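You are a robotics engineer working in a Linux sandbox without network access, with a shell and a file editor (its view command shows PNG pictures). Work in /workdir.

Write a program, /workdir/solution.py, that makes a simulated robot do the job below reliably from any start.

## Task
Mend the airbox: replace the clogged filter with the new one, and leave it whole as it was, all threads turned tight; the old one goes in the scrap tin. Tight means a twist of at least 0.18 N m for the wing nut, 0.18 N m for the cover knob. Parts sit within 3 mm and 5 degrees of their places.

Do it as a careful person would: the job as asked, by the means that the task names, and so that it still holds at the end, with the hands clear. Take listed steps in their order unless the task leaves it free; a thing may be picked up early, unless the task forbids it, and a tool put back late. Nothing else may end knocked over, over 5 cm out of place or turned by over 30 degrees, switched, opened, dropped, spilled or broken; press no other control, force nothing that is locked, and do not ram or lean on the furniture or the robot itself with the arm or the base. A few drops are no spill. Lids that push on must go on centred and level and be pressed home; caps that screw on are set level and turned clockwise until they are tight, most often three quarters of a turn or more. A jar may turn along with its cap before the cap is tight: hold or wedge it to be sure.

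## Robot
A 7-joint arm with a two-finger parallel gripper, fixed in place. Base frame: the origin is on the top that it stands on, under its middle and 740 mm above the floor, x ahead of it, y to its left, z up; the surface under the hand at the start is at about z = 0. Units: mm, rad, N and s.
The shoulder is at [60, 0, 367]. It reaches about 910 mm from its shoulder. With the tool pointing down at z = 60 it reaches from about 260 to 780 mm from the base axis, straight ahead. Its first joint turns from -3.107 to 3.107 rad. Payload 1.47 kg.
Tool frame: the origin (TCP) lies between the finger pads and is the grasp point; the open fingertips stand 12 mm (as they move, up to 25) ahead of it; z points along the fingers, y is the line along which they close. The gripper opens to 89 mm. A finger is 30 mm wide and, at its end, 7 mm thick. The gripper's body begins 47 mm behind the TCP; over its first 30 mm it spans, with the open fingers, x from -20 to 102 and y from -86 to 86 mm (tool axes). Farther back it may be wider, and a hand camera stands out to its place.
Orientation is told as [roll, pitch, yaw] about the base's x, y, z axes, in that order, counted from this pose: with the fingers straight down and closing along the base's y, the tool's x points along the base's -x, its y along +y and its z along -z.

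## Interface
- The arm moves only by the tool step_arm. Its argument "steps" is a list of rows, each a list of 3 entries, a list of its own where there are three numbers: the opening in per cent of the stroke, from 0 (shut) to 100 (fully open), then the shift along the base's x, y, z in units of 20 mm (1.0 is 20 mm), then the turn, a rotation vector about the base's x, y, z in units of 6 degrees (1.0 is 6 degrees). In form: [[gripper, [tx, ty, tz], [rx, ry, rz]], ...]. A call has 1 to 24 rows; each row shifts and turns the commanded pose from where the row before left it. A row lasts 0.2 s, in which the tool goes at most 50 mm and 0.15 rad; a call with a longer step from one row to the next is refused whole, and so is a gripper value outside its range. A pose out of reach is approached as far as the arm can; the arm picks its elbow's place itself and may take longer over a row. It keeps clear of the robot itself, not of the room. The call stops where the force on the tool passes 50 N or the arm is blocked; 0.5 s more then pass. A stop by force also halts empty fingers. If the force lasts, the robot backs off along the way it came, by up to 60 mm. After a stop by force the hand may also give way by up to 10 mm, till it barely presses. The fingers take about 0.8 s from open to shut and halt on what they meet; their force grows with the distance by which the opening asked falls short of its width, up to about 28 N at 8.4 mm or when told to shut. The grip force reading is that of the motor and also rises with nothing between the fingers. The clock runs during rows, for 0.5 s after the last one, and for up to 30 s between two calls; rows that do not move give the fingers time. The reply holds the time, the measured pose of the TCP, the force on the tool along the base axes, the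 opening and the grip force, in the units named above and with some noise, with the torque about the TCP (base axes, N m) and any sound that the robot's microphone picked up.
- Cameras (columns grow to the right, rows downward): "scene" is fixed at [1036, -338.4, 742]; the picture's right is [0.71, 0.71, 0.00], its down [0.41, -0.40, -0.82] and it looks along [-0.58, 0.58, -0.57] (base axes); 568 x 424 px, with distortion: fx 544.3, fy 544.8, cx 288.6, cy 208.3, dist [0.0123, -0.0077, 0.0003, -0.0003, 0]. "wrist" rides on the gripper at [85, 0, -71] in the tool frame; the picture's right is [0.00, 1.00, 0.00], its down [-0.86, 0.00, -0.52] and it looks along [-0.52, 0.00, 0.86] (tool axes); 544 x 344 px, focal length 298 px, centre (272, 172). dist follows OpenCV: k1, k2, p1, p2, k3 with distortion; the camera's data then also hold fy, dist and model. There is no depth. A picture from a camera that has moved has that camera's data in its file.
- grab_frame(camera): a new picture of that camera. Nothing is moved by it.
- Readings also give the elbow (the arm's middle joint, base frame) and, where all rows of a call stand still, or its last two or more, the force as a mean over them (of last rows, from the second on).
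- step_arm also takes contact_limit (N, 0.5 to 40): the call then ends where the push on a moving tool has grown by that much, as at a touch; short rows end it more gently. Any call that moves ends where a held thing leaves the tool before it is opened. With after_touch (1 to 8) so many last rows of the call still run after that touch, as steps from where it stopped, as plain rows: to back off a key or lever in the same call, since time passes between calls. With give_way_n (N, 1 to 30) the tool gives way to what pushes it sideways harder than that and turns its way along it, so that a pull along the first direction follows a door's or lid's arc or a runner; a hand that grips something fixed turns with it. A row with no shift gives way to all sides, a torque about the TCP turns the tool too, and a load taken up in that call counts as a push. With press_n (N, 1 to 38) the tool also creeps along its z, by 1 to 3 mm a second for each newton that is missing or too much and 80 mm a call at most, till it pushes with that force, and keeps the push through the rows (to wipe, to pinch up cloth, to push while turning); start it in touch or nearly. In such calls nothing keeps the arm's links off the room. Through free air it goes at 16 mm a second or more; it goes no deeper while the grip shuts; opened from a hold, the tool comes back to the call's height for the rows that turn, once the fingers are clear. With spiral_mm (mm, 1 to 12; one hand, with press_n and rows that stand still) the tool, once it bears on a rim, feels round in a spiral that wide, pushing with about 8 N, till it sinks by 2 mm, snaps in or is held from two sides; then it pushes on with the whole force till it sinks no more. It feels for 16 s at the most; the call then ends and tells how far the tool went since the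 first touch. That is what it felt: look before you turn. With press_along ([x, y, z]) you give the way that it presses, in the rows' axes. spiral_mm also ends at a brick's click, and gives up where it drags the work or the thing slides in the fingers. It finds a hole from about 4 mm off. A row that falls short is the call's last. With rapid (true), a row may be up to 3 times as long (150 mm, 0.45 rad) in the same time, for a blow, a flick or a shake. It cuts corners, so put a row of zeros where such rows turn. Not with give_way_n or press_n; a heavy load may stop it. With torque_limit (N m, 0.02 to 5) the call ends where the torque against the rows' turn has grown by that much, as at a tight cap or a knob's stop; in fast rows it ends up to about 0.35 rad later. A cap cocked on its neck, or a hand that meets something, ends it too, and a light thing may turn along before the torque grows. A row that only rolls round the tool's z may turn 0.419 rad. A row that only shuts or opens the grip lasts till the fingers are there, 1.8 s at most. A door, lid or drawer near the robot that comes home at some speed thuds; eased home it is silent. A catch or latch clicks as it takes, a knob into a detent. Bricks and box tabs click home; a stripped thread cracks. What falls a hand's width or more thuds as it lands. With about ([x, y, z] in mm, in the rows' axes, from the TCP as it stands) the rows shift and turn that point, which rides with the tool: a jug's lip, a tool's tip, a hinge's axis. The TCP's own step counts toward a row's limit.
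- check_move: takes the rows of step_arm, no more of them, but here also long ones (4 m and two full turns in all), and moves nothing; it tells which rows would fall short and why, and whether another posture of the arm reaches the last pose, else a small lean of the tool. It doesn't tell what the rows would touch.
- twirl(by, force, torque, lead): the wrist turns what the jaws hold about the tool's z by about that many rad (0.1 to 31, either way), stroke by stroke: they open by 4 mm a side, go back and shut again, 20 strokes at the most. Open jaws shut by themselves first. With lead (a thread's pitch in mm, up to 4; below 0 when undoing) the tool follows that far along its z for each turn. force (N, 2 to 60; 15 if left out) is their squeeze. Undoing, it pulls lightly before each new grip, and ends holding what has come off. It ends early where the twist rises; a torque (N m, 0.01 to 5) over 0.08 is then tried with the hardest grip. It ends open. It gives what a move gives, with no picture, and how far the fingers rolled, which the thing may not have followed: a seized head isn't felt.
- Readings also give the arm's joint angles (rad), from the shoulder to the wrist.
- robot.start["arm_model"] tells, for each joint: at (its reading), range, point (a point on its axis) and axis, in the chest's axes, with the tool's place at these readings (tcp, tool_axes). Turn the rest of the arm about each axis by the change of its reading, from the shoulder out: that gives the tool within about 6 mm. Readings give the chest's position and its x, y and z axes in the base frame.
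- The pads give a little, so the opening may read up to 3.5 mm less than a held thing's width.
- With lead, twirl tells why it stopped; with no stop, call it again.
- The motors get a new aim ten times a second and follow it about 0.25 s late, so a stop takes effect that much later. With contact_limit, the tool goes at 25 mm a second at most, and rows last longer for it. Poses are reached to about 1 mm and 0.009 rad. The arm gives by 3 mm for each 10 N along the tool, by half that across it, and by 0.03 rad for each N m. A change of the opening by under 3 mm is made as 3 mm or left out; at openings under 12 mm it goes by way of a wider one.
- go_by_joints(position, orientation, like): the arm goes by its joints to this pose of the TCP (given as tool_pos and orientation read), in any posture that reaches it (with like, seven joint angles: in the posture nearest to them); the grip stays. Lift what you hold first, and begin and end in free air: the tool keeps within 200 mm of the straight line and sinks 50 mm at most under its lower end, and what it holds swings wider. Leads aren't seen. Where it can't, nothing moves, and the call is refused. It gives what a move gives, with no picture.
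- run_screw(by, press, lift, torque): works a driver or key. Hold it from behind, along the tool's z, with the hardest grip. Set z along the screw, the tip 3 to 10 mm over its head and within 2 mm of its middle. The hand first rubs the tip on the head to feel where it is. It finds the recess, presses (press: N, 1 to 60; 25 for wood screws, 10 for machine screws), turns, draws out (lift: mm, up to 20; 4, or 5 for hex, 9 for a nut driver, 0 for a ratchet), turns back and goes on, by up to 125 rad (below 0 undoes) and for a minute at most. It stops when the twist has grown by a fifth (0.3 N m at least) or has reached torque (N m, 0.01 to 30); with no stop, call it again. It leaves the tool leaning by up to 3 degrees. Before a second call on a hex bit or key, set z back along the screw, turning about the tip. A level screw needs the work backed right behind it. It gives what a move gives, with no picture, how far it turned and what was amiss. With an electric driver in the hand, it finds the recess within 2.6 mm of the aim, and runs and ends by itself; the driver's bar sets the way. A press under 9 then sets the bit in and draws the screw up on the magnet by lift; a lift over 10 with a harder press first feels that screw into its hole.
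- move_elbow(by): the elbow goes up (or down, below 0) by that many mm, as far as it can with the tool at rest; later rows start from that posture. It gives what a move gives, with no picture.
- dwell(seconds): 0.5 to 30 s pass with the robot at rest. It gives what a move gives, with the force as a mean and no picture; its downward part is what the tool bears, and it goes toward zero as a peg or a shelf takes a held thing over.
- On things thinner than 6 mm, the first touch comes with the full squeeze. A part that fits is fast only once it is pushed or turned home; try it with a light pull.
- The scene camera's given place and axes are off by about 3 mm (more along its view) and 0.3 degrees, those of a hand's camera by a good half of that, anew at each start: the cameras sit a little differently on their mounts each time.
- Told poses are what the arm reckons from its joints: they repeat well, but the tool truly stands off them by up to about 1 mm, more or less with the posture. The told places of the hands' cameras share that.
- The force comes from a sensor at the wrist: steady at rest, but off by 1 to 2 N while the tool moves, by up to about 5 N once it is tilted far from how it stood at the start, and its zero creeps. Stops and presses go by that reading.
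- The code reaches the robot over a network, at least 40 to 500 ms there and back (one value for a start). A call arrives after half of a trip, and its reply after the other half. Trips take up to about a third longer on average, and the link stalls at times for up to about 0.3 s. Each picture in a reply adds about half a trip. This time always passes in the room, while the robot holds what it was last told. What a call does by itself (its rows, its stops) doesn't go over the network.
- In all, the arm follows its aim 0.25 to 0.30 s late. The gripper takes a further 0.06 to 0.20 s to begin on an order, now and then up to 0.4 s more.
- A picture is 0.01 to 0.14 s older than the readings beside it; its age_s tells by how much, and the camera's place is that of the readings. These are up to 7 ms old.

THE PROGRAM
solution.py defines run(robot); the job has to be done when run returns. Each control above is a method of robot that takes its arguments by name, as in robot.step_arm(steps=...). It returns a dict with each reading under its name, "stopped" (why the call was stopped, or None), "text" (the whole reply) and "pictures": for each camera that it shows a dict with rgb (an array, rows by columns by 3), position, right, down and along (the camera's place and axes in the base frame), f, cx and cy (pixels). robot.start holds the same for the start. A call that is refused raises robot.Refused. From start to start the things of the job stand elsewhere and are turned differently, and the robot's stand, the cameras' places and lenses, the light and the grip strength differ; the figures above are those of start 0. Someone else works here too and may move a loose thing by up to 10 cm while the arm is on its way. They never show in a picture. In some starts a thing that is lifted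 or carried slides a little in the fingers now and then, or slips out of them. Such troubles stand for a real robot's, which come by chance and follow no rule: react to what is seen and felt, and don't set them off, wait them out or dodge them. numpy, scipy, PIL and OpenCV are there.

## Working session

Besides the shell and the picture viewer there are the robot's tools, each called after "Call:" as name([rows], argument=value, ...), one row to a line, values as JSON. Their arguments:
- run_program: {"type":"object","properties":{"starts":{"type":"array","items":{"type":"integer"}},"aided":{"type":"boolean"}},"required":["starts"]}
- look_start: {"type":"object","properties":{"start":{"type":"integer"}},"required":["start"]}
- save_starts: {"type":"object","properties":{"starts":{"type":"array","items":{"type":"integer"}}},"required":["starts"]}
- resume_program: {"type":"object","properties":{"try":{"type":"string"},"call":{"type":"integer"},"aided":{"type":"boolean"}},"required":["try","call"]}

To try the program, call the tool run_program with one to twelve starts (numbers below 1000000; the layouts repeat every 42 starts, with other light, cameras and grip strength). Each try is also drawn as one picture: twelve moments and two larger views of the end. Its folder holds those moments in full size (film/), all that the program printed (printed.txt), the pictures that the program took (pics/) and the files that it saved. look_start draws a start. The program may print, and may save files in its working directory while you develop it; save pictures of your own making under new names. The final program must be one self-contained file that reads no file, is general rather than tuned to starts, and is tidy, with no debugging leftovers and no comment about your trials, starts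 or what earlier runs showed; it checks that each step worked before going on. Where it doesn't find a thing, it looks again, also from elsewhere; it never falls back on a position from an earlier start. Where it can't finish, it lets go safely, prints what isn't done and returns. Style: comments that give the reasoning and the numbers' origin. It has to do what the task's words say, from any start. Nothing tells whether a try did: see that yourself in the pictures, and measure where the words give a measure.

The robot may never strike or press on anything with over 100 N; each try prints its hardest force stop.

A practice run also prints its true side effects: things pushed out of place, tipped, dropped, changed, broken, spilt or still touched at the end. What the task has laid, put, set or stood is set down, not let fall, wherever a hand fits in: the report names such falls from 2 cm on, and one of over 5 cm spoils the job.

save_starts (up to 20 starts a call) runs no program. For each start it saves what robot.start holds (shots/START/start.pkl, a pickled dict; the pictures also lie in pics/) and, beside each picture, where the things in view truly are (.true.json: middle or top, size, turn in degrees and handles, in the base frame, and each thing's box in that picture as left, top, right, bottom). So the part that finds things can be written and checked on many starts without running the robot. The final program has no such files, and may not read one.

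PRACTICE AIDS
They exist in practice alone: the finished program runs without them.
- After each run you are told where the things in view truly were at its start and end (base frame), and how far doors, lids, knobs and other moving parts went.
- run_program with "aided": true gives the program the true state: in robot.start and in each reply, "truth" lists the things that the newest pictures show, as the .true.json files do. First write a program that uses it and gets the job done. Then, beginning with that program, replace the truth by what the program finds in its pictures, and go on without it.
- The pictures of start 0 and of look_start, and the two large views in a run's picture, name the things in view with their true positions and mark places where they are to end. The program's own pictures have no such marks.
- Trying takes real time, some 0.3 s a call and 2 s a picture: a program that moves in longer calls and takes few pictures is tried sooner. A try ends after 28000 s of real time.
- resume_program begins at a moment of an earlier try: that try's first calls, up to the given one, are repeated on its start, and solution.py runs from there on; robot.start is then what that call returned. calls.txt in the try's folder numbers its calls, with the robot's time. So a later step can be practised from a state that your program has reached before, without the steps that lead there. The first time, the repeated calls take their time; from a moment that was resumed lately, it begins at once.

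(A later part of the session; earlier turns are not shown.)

```bash
cd /workdir && ls src dev && wc -l src/*
```

```text
dev:
README
__pycache__
base.py
build.py
cal.pkl
cases.py
ds.py
ed.py
fallback_038.py
fg.py
fk.py
lean.py
lean_old.py
lg.py
ml.py
mont.py
qq.py
sol.py
src_038
summ.py
t_28.py
t_28b.py
t_ask.py
t_boss.py
t_box.py
t_cal.py
t_col.py
t_col2.py
t_f2.py
t_f3.py
t_f4.py
t_f5.py
t_feat.py
t_goal.py
t_h.py
t_h2.py
t_kn.py
t_kn2.py
t_kn3.py
t_kn4.py
t_kn5.py
t_kn6.py
t_lean.py
t_least.py
t_lid.py
t_lie.py
t_lie2.py
t_mask.py
t_nf.py
t_nook.py
t_occ.py
t_reg.py
t_reg2.py
t_room.py
t_room2.py
t_side.py
t_spots.py
t_stat.py
t_tin.py
t_tip.py
t_w.py
t_wid.py
t_wid2.py
undefined.py
x_aided.py
x_dice.py
x_drop.py
x_drop2.py
x_drop3.py
x_drop4.py
x_drop5.py
x_drop6.py
x_drop7.py
x_drop8.py
x_log.py
x_pics.py
x_probe.py
x_survey.py
x_trace.py

src:
10_head.py
12_parts.py
15_arm.py
20_view.py
30_find.py
35_fallen.py
40_room.py
50_scout.py
60_job.py
   61 src/10_head.py
   19 src/12_parts.py
  235 src/15_arm.py
  123 src/20_view.py
  162 src/30_find.py
  143 src/35_fallen.py
  175 src/40_room.py
  236 src/50_scout.py
  501 src/60_job.py
 1655 total
```

```bash
cd /workdir && sed -n 1,420p src/60_job.py
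```

```text
# ---------------------------------------------------------------- the job

STACK = (KNOB, COVER, SEAL, NUT, LID)
# Who chooses a spot on the bench first: those that roll should, but wide ones may have to.
PARKING_ORDERS = (STACK, (COVER, KNOB, SEAL, NUT, LID), (COVER, KNOB, LID, SEAL, NUT))
# The upright hand's body would meet the stud while it holds a filter; these pitches clear it by 5 mm.
WALL_GRIPS = [Grip(side, pitch) for side in (-1, 1) for pitch in (-0.54, 0.58)]
# For a filter on its edge. At this slant, only 9 mm less of the finger fits into its bore.
STEEP_GRIPS = [Grip(side, 0.95, 9) for side in (-1, 1)]
THREAD_START = {KNOB: 175, NUT: 135.5}  # height of the underside where the thread takes
# A stroke brings the same shape back between the fingers: five of six lobes, or the other wing.
STROKE_ANGLE = {KNOB: 5 * PI / 3, NUT: PI}
LEAD = 1 / (2 * PI)  # mm for each rad
WIDE = 60  # opening that passes over a small part however it lies
# Pitches for handling a fallen part; beyond them the camera, or the box opposite it, nears the bench.
# A part on its side falls upright once it is raised by 0.8 rad; the knob on its head tips at 1.14 rad.
PITCHES = (-0.45, -0.2, 0, 0.35, 0.7, 0.85, 1.0)
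TRIES = 10  # for each step
TIGHT = 0.3  # N m: the 0.18 asked, and more than the 0.08 by which a reading scatters


def carrying_height(part):
    """Height of the TCP at which a part passes over the stud, even after a slide."""
    return STUD_TOP + part.sag + part.hold


class Job(Scout):
    def __init__(self, robot):
        super().__init__(robot)
        self.loose = {NEW_FILTER}  # the parts that stand on the bench; the others are on the airbox
        self.fallen = set()  # those that may not be standing upright
        self.spots = {}  # where on the bench each part is to wait
        self.wings = 0.0  # yaw of the nut, once it is tight again

    # ---- where the parts are

    def leave_on_bench(self, part, xy):
        """Note that a part has to be looked for on the bench, beginning at xy."""
        self.loose.add(part)
        self.room.place(part, xy)
        self.room.stack_up({*STACK, *FILTERS} - self.loose)

    def leave_on_airbox(self, part):
        self.loose.discard(part)
        self.room.blocks.pop(part.name, None)
        self.room.stack_up({*STACK, *FILTERS} - self.loose)

    def sight(self, part):
        """Find a loose part anew, as it may have been moved; and set it upright if it has fallen."""
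        xy = self.room.blocks[part.name].xy
        xy = None if part in self.fallen else self.search_part(part, islice(self.viewpoints(xy), 1))
        if xy is None:
            self.fallen.add(part)
            xy = self.stand_up(part) if part in SHAPES else self.lay_flat(part)
        if xy is None:
            self.leave_on_airbox(part)
            raise Setback(f"the {part.name} was not found")
        self.room.place(part, xy)
        return xy

    # ---- taking and setting down

    @contextmanager
    def heading_for(self, pose):
        """If the hand does not get to this pose, back out, and choose another from then on."""
        try:
            yield
        except Blocked:
            self.room.barred.append(pose)
            self.arm.move(self.arm.pose.at_height(max(self.arm.tcp[2], TRAVEL_Z)), step=30)
            raise

    def approach(self, pose, opening, up=UP):
        """Bring the open hand to 32 mm from a pose; by feel, as things may have been moved or have toppled."""
        arm, near = self.arm, pose._replace(tcp=pose.tcp + 32 * up)
        with self.heading_for(pose):
            self.travel(near, max(TRAVEL_Z, near.tcp[2]))
            arm.open_to(opening)
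            if arm.feel(near.tcp[2]):
                raise Blocked("something is in the hand's way")
            arm.move(near)

    def grasp(self, part, pose, grip=UPRIGHT):
        """Go to a part and close on it. One that is not on the airbox as it should be has to be looked for."""
        try:
            self.approach(pose, part.opening)
            if part in self.loose:
                self.close_on(part, self.aim_closely(part, pose), grip, early=2)
            else:
                # It may sit higher than it should, by as much as the filter's spigot.
                self.close_on(part, pose, grip, early=16)
        except Setback:
            if part not in self.loose:
                self.leave_on_bench(part, self.axis)
            raise

    def aim_closely(self, part, pose):
        """Correct a pose on the bench by a last look from close by, which is also the most exact one."""
        xy, view = self.room.blocks[part.name].xy, self.look()
        plan = Plan(xy, part.radius + 30, 1)
        seen, score = plan.best(part_scores(view, plan, part) * (plan.distance(xy) < 12))
        if score < 0.3:
            raise Setback(f"the {part.name} has been moved")
        pose = pose._replace(tcp=pose.tcp + at(centre_of(view, part, seen, 0)[0] - xy, 0))
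        self.arm.move(pose.at_height(pose.tcp[2] + 32))
        return pose

    def close_on(self, part, pose, grip, early, up=UP):
        """Go the last of the way to a part, where the fingers may touch so much early, and grip it."""
        arm = self.arm
        with self.heading_for(pose):
            arm.feel(pose.tcp @ up, up=up)
            if (arm.tcp - pose.tcp) @ up > early:
                self.release(part, up)
                raise Blocked(f"the fingers do not pass over the {part.name}")
        arm.open_to(0)
        # The pads give up to 3.5 mm, and the seal gives too.
        if not -4 < arm.width - part.width < 4:
            self.release(part, up)
            raise Setback(f"the {part.name} was missed")
        arm.held = part, grip

    def lift(self, more=0):
        """Raise the held part to carrying height; with care where it might catch."""
        arm, (part, _) = self.arm, self.arm.held
        z = carrying_height(part) + more
        if gap(arm.tcp, self.axis) > 60 and part not in self.fallen:
            arm.move(arm.pose.at_height(z), step=30)
        elif arm.pose.tcp[2] < z - 2 and arm.feel(z, limit=15):
            raise Trouble(f"the {part.name} catches on something")

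    def carry(self, pose):
        self.lift()
        self.travel(pose, self.arm.pose.tcp[2])

    def release(self, part, up=UP):
        arm = self.arm
        arm.held = None
        arm.open_to(part.opening)
        arm.move(arm.pose._replace(tcp=arm.pose.tcp + 35 * up), step=20)

    def set_down(self, pose, early):
        """Lower the held part from over a pose until it stands; it may land so much early, having slid."""
        arm, (part, _) = self.arm, self.arm.held
        rest = pose.tcp[2]
        with self.heading_for(pose):
            arm.fly(pose.at_height(rest + part.sag + 35))
            touched = arm.feel(rest + 8) or arm.feel(rest - 18, step=1.5, limit=3)
            if arm.sagging:
                # It hangs by its edge and would not bear another lift. Pressed down, it swings back level.
                arm.feel(rest, step=1.5, limit=8)
            elif not touched or arm.tcp[2] > rest + early:
                raise Blocked(f"the {part.name} cannot be set down")
        self.release(part)

    def park(self):
        """Set the held part on its spot on the bench."""
        part, grip = self.arm.held
        xy = self.spots.get(part)
        if xy is None or self.room.clearance(at(xy, 0), [part.name]) < part.radius:
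            xy = self.spots[part] = self.room.free_spot(part)[1]
        pose = self.best_pose(grip.poses(xy, part.hold), part.opening, [part.name])
        self.carry(pose)
        try:
            self.set_down(pose, early=part.sag + 12)
        except Blocked:
            self.room.blocks[f"something at {xy}"] = Block(xy, part.radius, 25)
            raise
        self.leave_on_bench(part, xy)

    def stand_up(self, part):
        """Get a small part to stand on the bench with room round it; returns where, or None if it is lost."""
        top = np.zeros(3)
        for turns in range(8):
            lie = self.search_fallen(part)
            if not lie:
                return None
            self.room.place(part, lie.xy)
            # On its side the knob's ends look much alike; but its top is where the last turn left it.
            if part is KNOB and top[:2] @ unit(lie.azimuth) < 0:
                lie = lie._replace(azimuth=lie.azimuth + PI)
            room = max(self.room.merit(pose, part.opening, [part.name]) for pose in UPRIGHT.poses(lie.xy, part.hold))
            if not lie.tilt and not lie.floor and (room > 0 or turns):
                return lie.xy
            merit, pose, goal, top = self.plan_turn(part, lie)
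            if merit < -5 and not lie.floor and NEW_FILTER in self.loose:
                # There will be more room once the airbox is open and the new filter is off the bench.
                return lie.xy
            self.turn_over(part, pose, goal)
        raise Trouble(f"the {part.name} cannot be stood up")

    def turn_over(self, part, pose, goal):
        """Take a fallen part to free bench, and pitch the hand to raise it."""
        arm = self.arm
        self.travel(pose._replace(pitch=0))
        self.approach(pose, WIDE)
        arm.feel(pose.tcp[2])
        arm.open_to(0)
        if arm.width < part.width / 2:
            self.room.barred.append(pose)
            self.release(part)
            raise Setback(f"the fallen {part.name} was missed")
        arm.held = part, UPRIGHT
        # The hand only swings round while it is upright, where the wrist is far from flipping over.
        self.carry(pose._replace(pitch=0))
        self.carry(goal._replace(pitch=0))
        self.set_down(goal, early=30)
        self.leave_on_bench(part, goal.tcp[:2])
        arm.fly(goal._replace(pitch=0).at_height(TRAVEL_Z))

    def plan_turn(self, part, lie):
        """The best way to move a fallen part: merit, poses to take it and set it down, where its top then points."""
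        room, ignore = self.room, [part.name] + AIRBOX * bool(lie.floor)
        goals = [goal for goal in (room.room_to_pitch(part, pitch) for pitch in PITCHES) if goal]
        if not goals:
            raise Trouble(f"there is no room to stand the {part.name} up")
        # On the airbox the fingers have to close past the stud, with the hand's body on the outside.
        yaws = [math.atan2(*(self.axis - lie.xy)[::-1])] if lie.floor else lie.azimuth + np.arange(12) * PI / 6
        top, plans = at(math.sin(lie.tilt) * unit(lie.azimuth), math.cos(lie.tilt)), []
        for yaw, pitch in product(yaws, [0] if lie.floor else PITCHES):
            # The pads' lowest corner goes to the floor. Held near it, the part also reaches the bench as soon as they do.
            pose = Pose(at(lie.xy, lie.floor + 24 * math.cos(pitch) + 15 * abs(math.sin(pitch))), wound(lie.xy, yaw), pitch)
            pose = pose._replace(tcp=pose.tcp - at(pose.axes @ [-8 if pitch >= 0 else 4, 0, 18], 0))
            way = (pose, pose.at_height(TRAVEL_Z), pose._replace(pitch=pitch / 2).at_height(TRAVEL_Z))
            merit = room.merit_along(way, WIDE, ignore)
            for goal in goals:
                after = (goal.turn * pose.turn.inv()).apply(top)
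                # Then the top is to end high, and a pitch has to be worth its poorer hold.
                plans.append((merit + after[2] - abs(pitch) / 2, pose, goal, after))
        return max(plans, key=lambda plan: plan[0])

    def lay_flat(self, part):
        """Get a wide part to stand on the bench, or in the tin; returns where, or None if it is lost."""
        for _ in range(4):
            lean = self.search_askew(part)
            if not lean:
                return None
            self.room.place(part, lean.top[:2])
            if lean.normal[2] > 0.9 and lean.top[2] < part.height + 3.5 + TIN_FLOOR * (part is OLD_FILTER):
                return lean.top[:2]
            pose, grip, normal = self.plan_askew(part, lean)
            self.travel(pose._replace(pitch=0))
            self.approach(pose, part.opening, normal)
            self.close_on(part, pose, grip, early=6, up=normal)
            # Until it is level, its lower edge hangs up to 27 mm deeper.
            self.lift(27)
            self.park()
        raise Trouble(f"the {part.name} cannot be laid flat")

    def plan_askew(self, part, lean):
        """The best grip that, tilted along with a leaning part, keeps the jaws level: pose, grip and the way out."""
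        faces, grips = [lean], WALL_GRIPS if part in FILTERS else [UPRIGHT]
        if part in FILTERS and lean.normal[2] < 0.5:
            # Its two faces are alike.
            faces, grips = [lean, Lean(lean.top - part.height * lean.normal, -lean.normal)], grips + STEEP_GRIPS
        ignore, plans = [part.name] + ["airbox"] * (gap(lean.top, self.axis) < 80), []
        for (top, normal), grip in product(faces, grips):
            azimuth = math.atan2(normal[1], normal[0])
            tilt = Rotation.from_rotvec(math.acos(normal[2]) * at(unit(azimuth + PI / 2), 0))
            for level in grip.poses(top[:2], top[2] + part.hold - part.height, azimuth):
                roll, pitch, yaw = (tilt * level.turn).as_euler("xyz")
                pose = Pose(top + tilt.apply(level.tcp - top), level.yaw + wrap(yaw - level.yaw), pitch)
                if abs(roll) < 0.08:
                    high = pose.at_height(carrying_height(part))
                    way = [pose, pose._replace(tcp=pose.tcp + 32 * normal), high, high._replace(pitch=0)]
                    plans.append((self.room.merit_along(way, part.opening, ignore) - abs(pitch), pose, grip, normal))
        return max(plans, key=lambda plan: plan[0])[1:]

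    def slide_on(self, pose):
        """Carry the held part over the stud, and lower it until the hand is at a pose."""
        arm, (part, _), rest = self.arm, self.arm.held, pose.tcp[2]
        # A hand that stops lower than this has the part past all snags, though it may have slid in the fingers.
        home = rest + min(part.snag - 1.5, 12)
        self.lift()
        if not arm.sagging:
            self.carry(pose)
        if arm.sagging:
            raise Setback(f"the {part.name} has slid in the fingers, and would not go on straight")
        for spirals in (1, 1, 0):
            if not arm.feel(rest + 5, step=3):
                arm.feel(rest - 4, step=1.5, limit=3)
            if arm.tcp[2] > home and spirals:
                arm.spiral()
            if arm.tcp[2] < home:
                return
        raise Setback(f"the {part.name} does not go on")

    # ---- threads

    def unscrew(self, part):
        """Turn a part off its thread, stroke by stroke; ends with it held."""
        arm, stroke = self.arm, STROKE_ANGLE[part]
        poses = UPRIGHT.poses(self.axis, part.seat + part.hold, *((self.wings_on_stud(), PI) if part is NUT else ()))
        pose = min(poses, key=lambda p: abs(yaw_for(self.axis, p.yaw) - stroke / 2))
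        self.grasp(part, pose)
        for n in range(round(12 * 2 * PI / stroke)):
            # A light pull tells whether the thread holds; a part that has fallen back on the stud lies loose.
            if not arm.feel(arm.pose.tcp[2] + 9, step=1.5, limit=7):
                return
            self.regrip(part, pose, min(part.seat + n * stroke * LEAD, THREAD_START[part]))
            arm.roll(stroke)
        raise Trouble(f"the {part.name} does not come off")

    def regrip(self, part, pose, underside):
        """Let go, turn back to the start of a stroke, and close again where the part has got to."""
        arm = self.arm
        arm.open_to(part.opening)
        arm.roll(pose.yaw - arm.pose.yaw)
        arm.move(pose.at_height(underside + part.hold))
        arm.open_to(0)

    def screw_on(self, part, pose):
        """Turn the held part from the start of its thread until it is tight; returns the turns that took."""
        arm, stroke = self.arm, STROKE_ANGLE[part]
        for n in range(round(12 * 2 * PI / stroke)):
            end = pose.yaw - stroke
            while arm.pose.yaw > end + 0.02:
                if arm.roll(end - arm.pose.yaw, torque_limit=0.22) and self.tighten():
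                    return (n * stroke + pose.yaw - arm.pose.yaw) / (2 * PI)
            self.regrip(part, pose, max(THREAD_START[part] - (n + 1) * stroke * LEAD, part.seat))
        raise Trouble(f"the {part.name} does not get tight")

    def tighten(self):
        """After a stop by torque, go on in steps of about 0.06 N m; True once two readings show it tight."""
        readings = []
        for _ in range(14):
            self.arm.roll(-0.05)
            readings.append(self.arm.reading["wrist_torque"][2])
            if sum(torque > TIGHT for torque in readings) == 2:
                return True
            if len(readings) > 5 and max(readings[-3:]) < 0.1:
                break
        return False

    # ---- the parts on the stud

    def pick_up(self, part):
        """Take one of the stack's parts from the bench or from the stud."""
        if part in self.loose:
            xy = self.sight(part)
            across = (math.radians(np.argmax(wing_scores(self.look_at(xy), xy, 0))), PI) if part is NUT else ()
            self.grasp(part, self.best_pose(UPRIGHT.poses(xy, part.hold, *across), part.opening, [part.name]))
        elif part in THREAD_START:
            self.unscrew(part)
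        else:
            # The seal sits between the nut's wings, so the fingers go either side of those.
            across = (self.wings_on_stud(), PI) if part is SEAL else ()
            poses = UPRIGHT.poses(self.axis, part.seat + part.hold, *across)
            self.grasp(part, self.best_pose(poses, part.opening, AIRBOX))

    def take_off(self, part):
        if part in self.loose:
            self.sight(part)
        else:
            self.pick_up(part)
            self.park()

    def make_ready(self, part):
        if part in self.fallen:
            self.sight(part)

    def put_on(self, part):
        # Only a grip taken on the bench tells, by the hand's height, whether the part is home.
        if part not in self.loose:
            self.take_off(part)
        self.pick_up(part)
        z = THREAD_START.get(part, part.seat) + part.hold
        if part in THREAD_START:
            pose = Pose(at(self.axis, z), yaw_for(self.axis, -STROKE_ANGLE[part] / 2))
        else:
            poses = UPRIGHT.poses(self.axis, z, *((self.wings, PI) if part is SEAL else ()))
            pose = self.best_pose(poses, part.opening, AIRBOX)
        self.slide_on(pose)
        # The threads' pitch is 1 mm, and the parts draw up about 1 mm before they reach their seats.
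        short = part in THREAD_START and THREAD_START[part] - part.seat - self.screw_on(part, pose) > 3
        self.release(part)
        self.leave_on_airbox(part)
        if short:
            raise Setback(f"the {part.name} binds before it is home")
        if part is NUT:
            self.wings = self.wings_on_stud()

    # ---- the filters

    def pick_up_filter(self, part, xy, floor, ignore):
        """Take a filter with a grip that also suits the place where it is to go; returns the pose there."""
        source = (self.sight(part), 0, [part.name]) if part in self.loose else (self.axis, part.seat, AIRBOX)
        top = carrying_height(part)

        def options(grip, xy, floor, ignore):
            return [(min(self.room.merit(p, part.opening, ignore) for p in (pose, pose.at_height(top))), pose)
                    for pose in grip.poses(xy, floor + part.hold, period=0.3)]

        # The tighter end decides; then come more room at both ends, and little turning.
        plans = [(min(m, n) + 0.05 * (m + n) - 2 * abs(a.yaw - b.yaw), grip, a, b)
                 for grip in WALL_GRIPS
                 for (m, a), (n, b) in product(options(grip, *source), options(grip, xy, floor, ignore))]
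        for _, grip, a, b in sorted(plans, key=lambda plan: -plan[0])[:200]:
            if easy_way(a, b, top):
                self.grasp(part, a, grip)
                return b
        raise Trouble(f"no way is found to carry the {part.name}")

    def scrap(self, part):
        if part in self.loose:
            # It may have fallen into the tin; if it leans there, it hides the tin until it is taken out.
            self.sight(part)
            if self.in_tin(part):
                return
        tin = self.room.blocks["tin"] = self.search_tin(self.viewpoints(self.room.blocks["tin"].xy))
        pose = self.pick_up_filter(part, tin.xy, TIN_FLOOR, ["tin"])
        # Set 5 mm off the middle, so that the outer finger has room inside the tin.
        pose = pose._replace(tcp=pose.tcp - at(5 * self.arm.held[1].side * unit(pose.yaw + PI / 2), 0))
        self.carry(pose)
        # On the tin's rim it would land 24 mm early.
        self.set_down(pose, early=17)
        self.leave_on_bench(part, tin.xy)
        if not self.in_tin(part):
            raise Setback(f"the {part.name} is not in the tin")
```

```bash
cd /workdir && sed -n 420,510p src/60_job.py; cat src/10_head.py src/12_parts.py src/15_arm.py
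```

```text
    def in_tin(self, part):
        """Does a filter stand on the tin's floor, with the rim all round it?"""
        place = self.room.blocks[part.name].xy
        view, plan = self.look_at(place), Plan(place, 130, 1.5)
        xy, score = plan.best(part_scores(view, plan, part, TIN_FLOOR))
        fit, tin = find_tin([view], Plan(place, 180, 2), empty=False)
        return score > 0.2 and fit > 0.4 and tin.distance(xy) < 5 - part.radius

    def fit(self, part):
        if part not in self.loose:
            self.pick_up_filter(part, self.spots[part], 0, [part.name])
            self.park()
        self.slide_on(self.pick_up_filter(part, self.axis, part.seat, AIRBOX))
        self.release(part)
        self.leave_on_airbox(part)

    # ---- the whole

    def steps(self):
        return [*((f"take off the {part.name}", self.take_off, part) for part in STACK),
                ("put the clogged filter in the tin", self.scrap, OLD_FILTER),
                ("fit the new filter", self.fit, NEW_FILTER),
                ("have the cover knob ready", self.make_ready, KNOB),
                *((f"put on the {part.name}", self.put_on, part) for part in reversed(STACK))]

    def prepare(self):
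        self.survey()
        self.spots = {NEW_FILTER: self.room.blocks[NEW_FILTER.name].xy, **self.room.share_out(PARKING_ORDERS)}

    def attempt(self, step, part):
        """Do a step; after a setback, begin it again from wherever the part has got to."""
        for tries_left in reversed(range(TRIES)):
            try:
                if self.arm.held:
                    self.park()
                return step(part)
            except Setback as setback:
                if not tries_left:
                    raise
                print(f"Trying again with the {part.name}: {setback}.")
                if isinstance(setback, Slipped):
                    self.after_slip(part)
                if isinstance(setback, Slipped) or tries_left < TRIES - 1:
                    self.fallen.add(part)

    def after_slip(self, part):
        """A part that slips out with its hole over the stud falls onto it; all else has to be looked for."""
        place = self.arm.tcp[:2]
        self.arm.open_to(part.opening)
        if part not in FILTERS and gap(place, self.axis) < 10:
            self.leave_on_airbox(part)
        else:
            self.leave_on_bench(part, place)

    def withdraw(self):
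        """Set down whatever is still held, and take the hand clear."""
        arm = self.arm
        if arm.held:
            with suppress(Setback, Trouble):
                self.park()
        if arm.held:
            part, _ = arm.held
            with suppress(Slipped):
                arm.feel(part.hold)
            self.release(part)
        arm.move(arm.pose.at_height(max(arm.pose.tcp[2], ABOVE_ALL)))


def run(robot):
    job = Job(robot)
    to_do = job.steps()
    try:
        job.prepare()
        while to_do:
            job.attempt(*to_do[0][1:])
            to_do.pop(0)
        print("The airbox is mended, and the clogged filter is in the tin.")
    except (Setback, Trouble, robot.Refused) as trouble:
        print(f"Giving up: {trouble}. Not done: {', '.join(name for name, _, _ in to_do)}.")
    with suppress(Setback, Trouble, robot.Refused):
        job.withdraw()
"""Replace the airbox's filter.

The airbox is a stack on one stud: filter, lid, wing nut, seal, cover, knob.
The parts come off from the top and are set down on free bench, the filters are
swapped, and the parts go back in reverse order. All lengths are in mm, in the
base frame, with the bench at z = 0.
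"""
import math
from collections import namedtuple
from contextlib import contextmanager, suppress
from copy import copy
from functools import cached_property, partial
from itertools import chain, islice, product

import cv2
import numpy as np
from scipy.optimize import least_squares
from scipy.spatial.transform import Rotation

PI = math.pi
UP = np.array([0.0, 0.0, 1.0])


class Trouble(Exception):
    """A step did not work and cannot be put right."""


class Setback(Exception):
    """A step did not work, and is worth another try."""


class Blocked(Setback):
    """The hand cannot get to a pose."""


class Slipped(Setback):
    """The held part has left the fingers."""


def unit(angle):
    return np.array([math.cos(angle), math.sin(angle)])


def at(xy, z):
    return np.array([xy[0], xy[1], z], float)


def gap(a, b):
    """Distance between two places as seen from above."""
    return math.hypot(a[0] - b[0], a[1] - b[1])


def wrap(angle, period=2 * PI):
    return (angle + period / 2) % period - period / 2


def ramp(value, low, high):
    """0 at low, 1 at high, linear between them."""
    return np.clip((value - low) / (high - low), 0, 1)


# The parts, measured on the airbox. seat: height of the underside when in place.
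# hold: height of the TCP over the underside, such that the fingertips reach well down the
# part and still clear what is under it. width: reading when held. opening: to pass over it.
# snag: the least height over its seat or thread at which it can lodge, on a rim, a spigot or the stud's end.
# sag: how much lower it may come to hang by sliding; a filter then also swings down round its wall.
Part = namedtuple("Part", "name radius height seat hold width opening snag sag", defaults=(18,))
KNOB = Part("cover knob", 18, 19, 169, 27.5, 33.6, 52, 4.5)
COVER = Part("cover", 72, 103, 66, 116.6, 40, 60, 3)
SEAL = Part("seal", 7.5, 12, 140, 27.5, 14.9, 34, 37)
NUT = Part("wing nut", 20, 19, 128, 28, 16.6, 53, 42)
LID = Part("filter lid", 60, 23, 105, 36.3, 34.1, 54, 7)
OLD_FILTER = Part("clogged filter", 58, 46, 66, 46, 26.4, 42, 15, 38)
NEW_FILTER = OLD_FILTER._replace(name="new filter")
FILTERS = (OLD_FILTER, NEW_FILTER)

STUD_TOP, COVER_SHOULDER, LID_TOP, SPIGOT_TOP = 179.5, 156.5, 114.6, 81
TIN_HALF, TIN_RIM, TIN_FLOOR = 75, 28, 4


# ---------------------------------------------------------------- the arm

SHOULDER = np.array([60.0, 0.0, 367.0])
FINGERS_DOWN = np.diag([-1.0, 1.0, -1.0])
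LEFT_LIMIT = 1.9  # rad of the first joint; beyond it the arm meets the post on its stand
STROKE = 0.89  # mm of opening for each per cent


class Pose(namedtuple("Pose", "tcp yaw pitch", defaults=(0.0,))):
    """A pose of the tool. Pitch is about the line of closing and lifts the camera's side.

    Yaw is not wrapped, so that it also tells how far the wrist is wound.
    """

    @property
    def turn(self):
        return Rotation.from_euler("yz", [self.pitch, self.yaw])

    @property
    def axes(self):
        return self.turn.as_matrix() @ FINGERS_DOWN

    def at_height(self, z, up=UP):
        return self._replace(tcp=self.tcp + (z - self.tcp @ up) * up)

    def towards(self, other, share):
        return Pose(*(a + share * (b - a) for a, b in zip(self, other)))


def yaw_for(xy, roll):
    """The yaw at which the last joint reads `roll`; at 0 the camera is on the far side of the hand."""
    return math.atan2(xy[1] - SHOULDER[1], xy[0] - SHOULDER[0]) - PI - roll


def wound(xy, yaw):
    """The same yaw, wound so as to be nearest the middle of the last joint's range, and kept within 2.8 rad of it."""
    return yaw_for(xy, np.clip(wrap(yaw_for(xy, yaw)), -2.8, 2.8))


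def posture(pose):
    """With the elbow straight up: the seven joint angles, the sixth joint's place and the forearm's direction.

    The sizes are those of robot.start["arm_model"]: upper arm 298 and forearm 351, their axes
    0.18 and 0.22 rad off those lines; the sixth joint 247 behind the TCP and 76 aside.
    """
    x, y, z = pose.axes.T
    ahead, bend = at(-unit(yaw_for(pose.tcp, 0)), 0), 1
    for _ in range(4):
        aside = ahead - (ahead @ z) * z
        wrist = pose.tcp - 247 * z - math.copysign(76, bend) * aside / np.linalg.norm(aside) - SHOULDER
        span, swing = np.linalg.norm(wrist), math.atan2(wrist[1], wrist[0])
        rise = math.asin(wrist[2] / span)
        up, down = (math.acos(np.clip((span ** 2 + a ** 2 - b ** 2) / (2 * a * span), -1, 1))
                    for a, b in ((298, 351), (351, 298)))
        lean, dip = PI / 2 - rise - up - 0.18, rise - down - 0.22
        ahead = at(unit(swing) * math.cos(dip), math.sin(dip))
        bend = z @ at(unit(swing) * math.sin(dip), -math.cos(dip))
    nominal = yaw_for(pose.tcp, pose.yaw)
    joints = [swing, lean, 0, PI / 2 - lean - dip, math.atan2(z[:2] @ unit(swing + PI / 2), bend),
              math.acos(ahead @ z), nominal + wrap(-math.atan2(ahead @ y, ahead @ x) - nominal)]
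    return np.array(joints), wrist + SHOULDER, ahead


def ease(pose):
    """How far a pose is from the arm's limits: 1 is ample, below 0 is unusable."""
    joints, wrist, _ = posture(pose)
    span = np.linalg.norm(wrist - SHOULDER)
    # The hand must stay bent down from the forearm: where the two line up, the wrist flips over.
    bend = math.sin(joints[5]) * math.cos(joints[4])
    return min((646 - span) / 25, (span - 150) / 40, (bend - 0.05) / 0.2, (2.9 - abs(joints[6])) / 0.3,
               (LEFT_LIMIT - joints[0]) / 0.2, 1)


def easy_way(start, goal, z):
    """Can the arm go straight from over one pose to over another, at a height?"""
    return all(ease(start.towards(goal, t).at_height(z)) > 0 for t in np.linspace(0, 1, 9))


class Arm:
    """Moves the tool between poses, and keeps track of what has been commanded."""

    def __init__(self, robot):
        self.robot, self.reading = robot, robot.start
        self.grip = float(np.clip(self.width / STROKE, 0, 100))
        self.held = None  # (part, grip)
        self.call("move_elbow", by=200)
        self.adopt()

    def call(self, control, **arguments):
        """Use one of the robot's controls; returns why it was stopped, if it was."""
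        self.reading = getattr(self.robot, control)(**arguments)
        stopped = self.reading["stopped"]
        # Calls that press do not tell of a loss, but the fingers then close on the stud or on nothing.
        if "left the tool" in (stopped or "") or (self.held and self.width < self.held[0].width / 2):
            self.held = None
            self.adopt()
            raise Slipped("it slipped out of the fingers")
        return stopped

    @property
    def tcp(self):
        return np.array(self.reading["tool_pos"], float)

    @property
    def turn(self):
        return Rotation.from_euler("xyz", self.reading["orientation"])

    @property
    def axes(self):
        return self.turn.as_matrix() @ FINGERS_DOWN

    @property
    def width(self):
        return self.reading["width"]

    @property
    def sagging(self):
        """Has a filter swung down in the fingers? It then reads at least 2 mm thinner."""
        return self.held[0] in FILTERS and self.width < OLD_FILTER.width - 1.2

    def adopt(self):
        """Take the measured pose for the commanded one, after a call that left that open."""
        near = yaw_for(self.tcp, self.reading["joint angles"][6])
        _, pitch, yaw = self.reading["orientation"]
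        self.pose, self.aim_turn = Pose(self.tcp, near + wrap(yaw - near), pitch), self.turn

    def send(self, rows, **options):
        rows = [[self.grip, (shift / 20).tolist(), (np.degrees(turn) / 6).tolist()] for shift, turn in rows]
        for i in range(0, len(rows), 24):
            stopped = self.call("step_arm", steps=rows[i:i + 24], **options)
            if stopped:
                return stopped
        return None

    def rest(self, rows=1, **options):
        return self.send([(np.zeros(3), np.zeros(3))] * rows, **options)

    def open_to(self, width):
        self.grip = min(width / STROKE, 100)
        self.rest()

    def rows_to(self, goal, step):
        """Rows for a straight move, each within the limits of 50 mm and 0.15 rad."""
        way = goal.tcp - self.pose.tcp
        swing = abs(goal.yaw - self.pose.yaw) + abs(goal.pitch - self.pose.pitch)
        n = max(1, math.ceil(np.linalg.norm(way) / step), math.ceil(swing / 0.13))
        # Any tilt that is left over from a contact is taken out along the way.
        left = (self.aim_turn * self.pose.turn.inv()).as_rotvec()
        n = max(n, math.ceil(np.linalg.norm(left) / 0.015))
        turns = [Rotation.from_rotvec(left * (1 - i / n)) * self.pose.towards(goal, i / n).turn for i in range(n + 1)]
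        return [(way / n, (b * a.inv()).as_rotvec()) for a, b in zip(turns, turns[1:])]

    def move(self, goal, step=45):
        """Go through free air, and make sure of arriving."""
        for _ in range(4):
            stopped = self.send(self.rows_to(goal, step))
            if stopped:
                self.adopt()
                raise Trouble(f"the arm was stopped: {stopped}")
            self.pose, self.aim_turn = goal, goal.turn
            if self.settled():
                return
            self.adopt()
            # Twice what the force reading may be off by.
            if np.linalg.norm(self.reading["contact_force"]) > 10:
                raise Blocked("the hand has met something")
        raise Blocked("the arm cannot reach a pose that it needs")

    def settled(self):
        """Is the tool where it was sent? Poses are reached to about 1 mm and 0.009 rad."""
        for waits in (1, 0):
            miss, twist = self.tcp - self.pose.tcp, (self.turn * self.aim_turn.inv()).as_rotvec()
            if np.linalg.norm(miss) < 1.6 and np.linalg.norm(twist) < 0.016:
                # Each miss is mostly chance, so only a share of it is put down to the bookkeeping.
                self.pose = self.pose._replace(tcp=self.pose.tcp + 0.3 * miss)
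                self.aim_turn = Rotation.from_rotvec(0.3 * twist) * self.aim_turn
                return True
            if waits:
                self.rest(2)
        return False

    def feel(self, z, step=5, limit=4, up=UP):
        """Go straight up or down to a height, or until something is touched; True at a touch."""
        goal = self.pose.at_height(z, up)
        stopped = self.send(self.rows_to(goal, step), contact_limit=limit)
        self.pose, self.aim_turn = goal, goal.turn
        if stopped or abs(self.tcp @ up - z) > 1.6:
            self.pose = goal.at_height(self.tcp @ up, up)
        return bool(stopped)

    def spiral(self):
        """Let a part that bears on a rim feel its way in."""
        self.rest(2, press_n=8, spiral_mm=4, press_along=[0, 0, -1])
        self.adopt()

    def tidy_elbow(self):
        """Turning the hand lets the elbow wander aside, towards the joints' limits; bring it back up.

        By joints, and at most 0.4 rad at a time, so that the tool strays by no more than 6 mm.
        """
        for _ in range(5):
            joints = np.array(self.reading["joint angles"])
            if abs(joints[2]) < 0.3:
                return
            like = joints + min(1, 0.4 / abs(joints[2])) * (posture(self.pose)[0] - joints)
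            try:
                stopped = self.call("go_by_joints", position=self.tcp.tolist(),
                                    orientation=list(self.reading["orientation"]), like=like.tolist())
            except self.robot.Refused:
                return
            self.adopt()
            if stopped:
                raise Trouble(f"the arm was stopped: {stopped}")

    def fly(self, goal):
        """A long move through free air, in legs that are too short for the elbow to go far astray."""
        start = self.pose
        legs = math.ceil(len(self.rows_to(goal, 45)) / 8)
        for leg in range(1, legs + 1):
            # A held part goes at 0.15 m/s, so that it is not thrown far if it slips.
            self.move(start.towards(goal, leg / legs), step=30 if self.held else 45)
            self.tidy_elbow()

    def roll(self, angle, step=0.39, **options):
        """Turn about the upright tool's own axis, which may go at 0.419 rad a row."""
        n = max(1, math.ceil(abs(angle) / step))
        stopped = self.send([(np.zeros(3), np.array([0, 0, angle / n]))] * n, **options)
        if stopped:
            near = yaw_for(self.tcp, self.reading["joint angles"][6])
            angle = near + wrap(self.reading["orientation"][2] - near) - self.pose.yaw
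        self.pose = self.pose._replace(yaw=self.pose.yaw + angle)
        self.aim_turn = Rotation.from_rotvec([0, 0, angle]) * self.aim_turn
        return stopped
```

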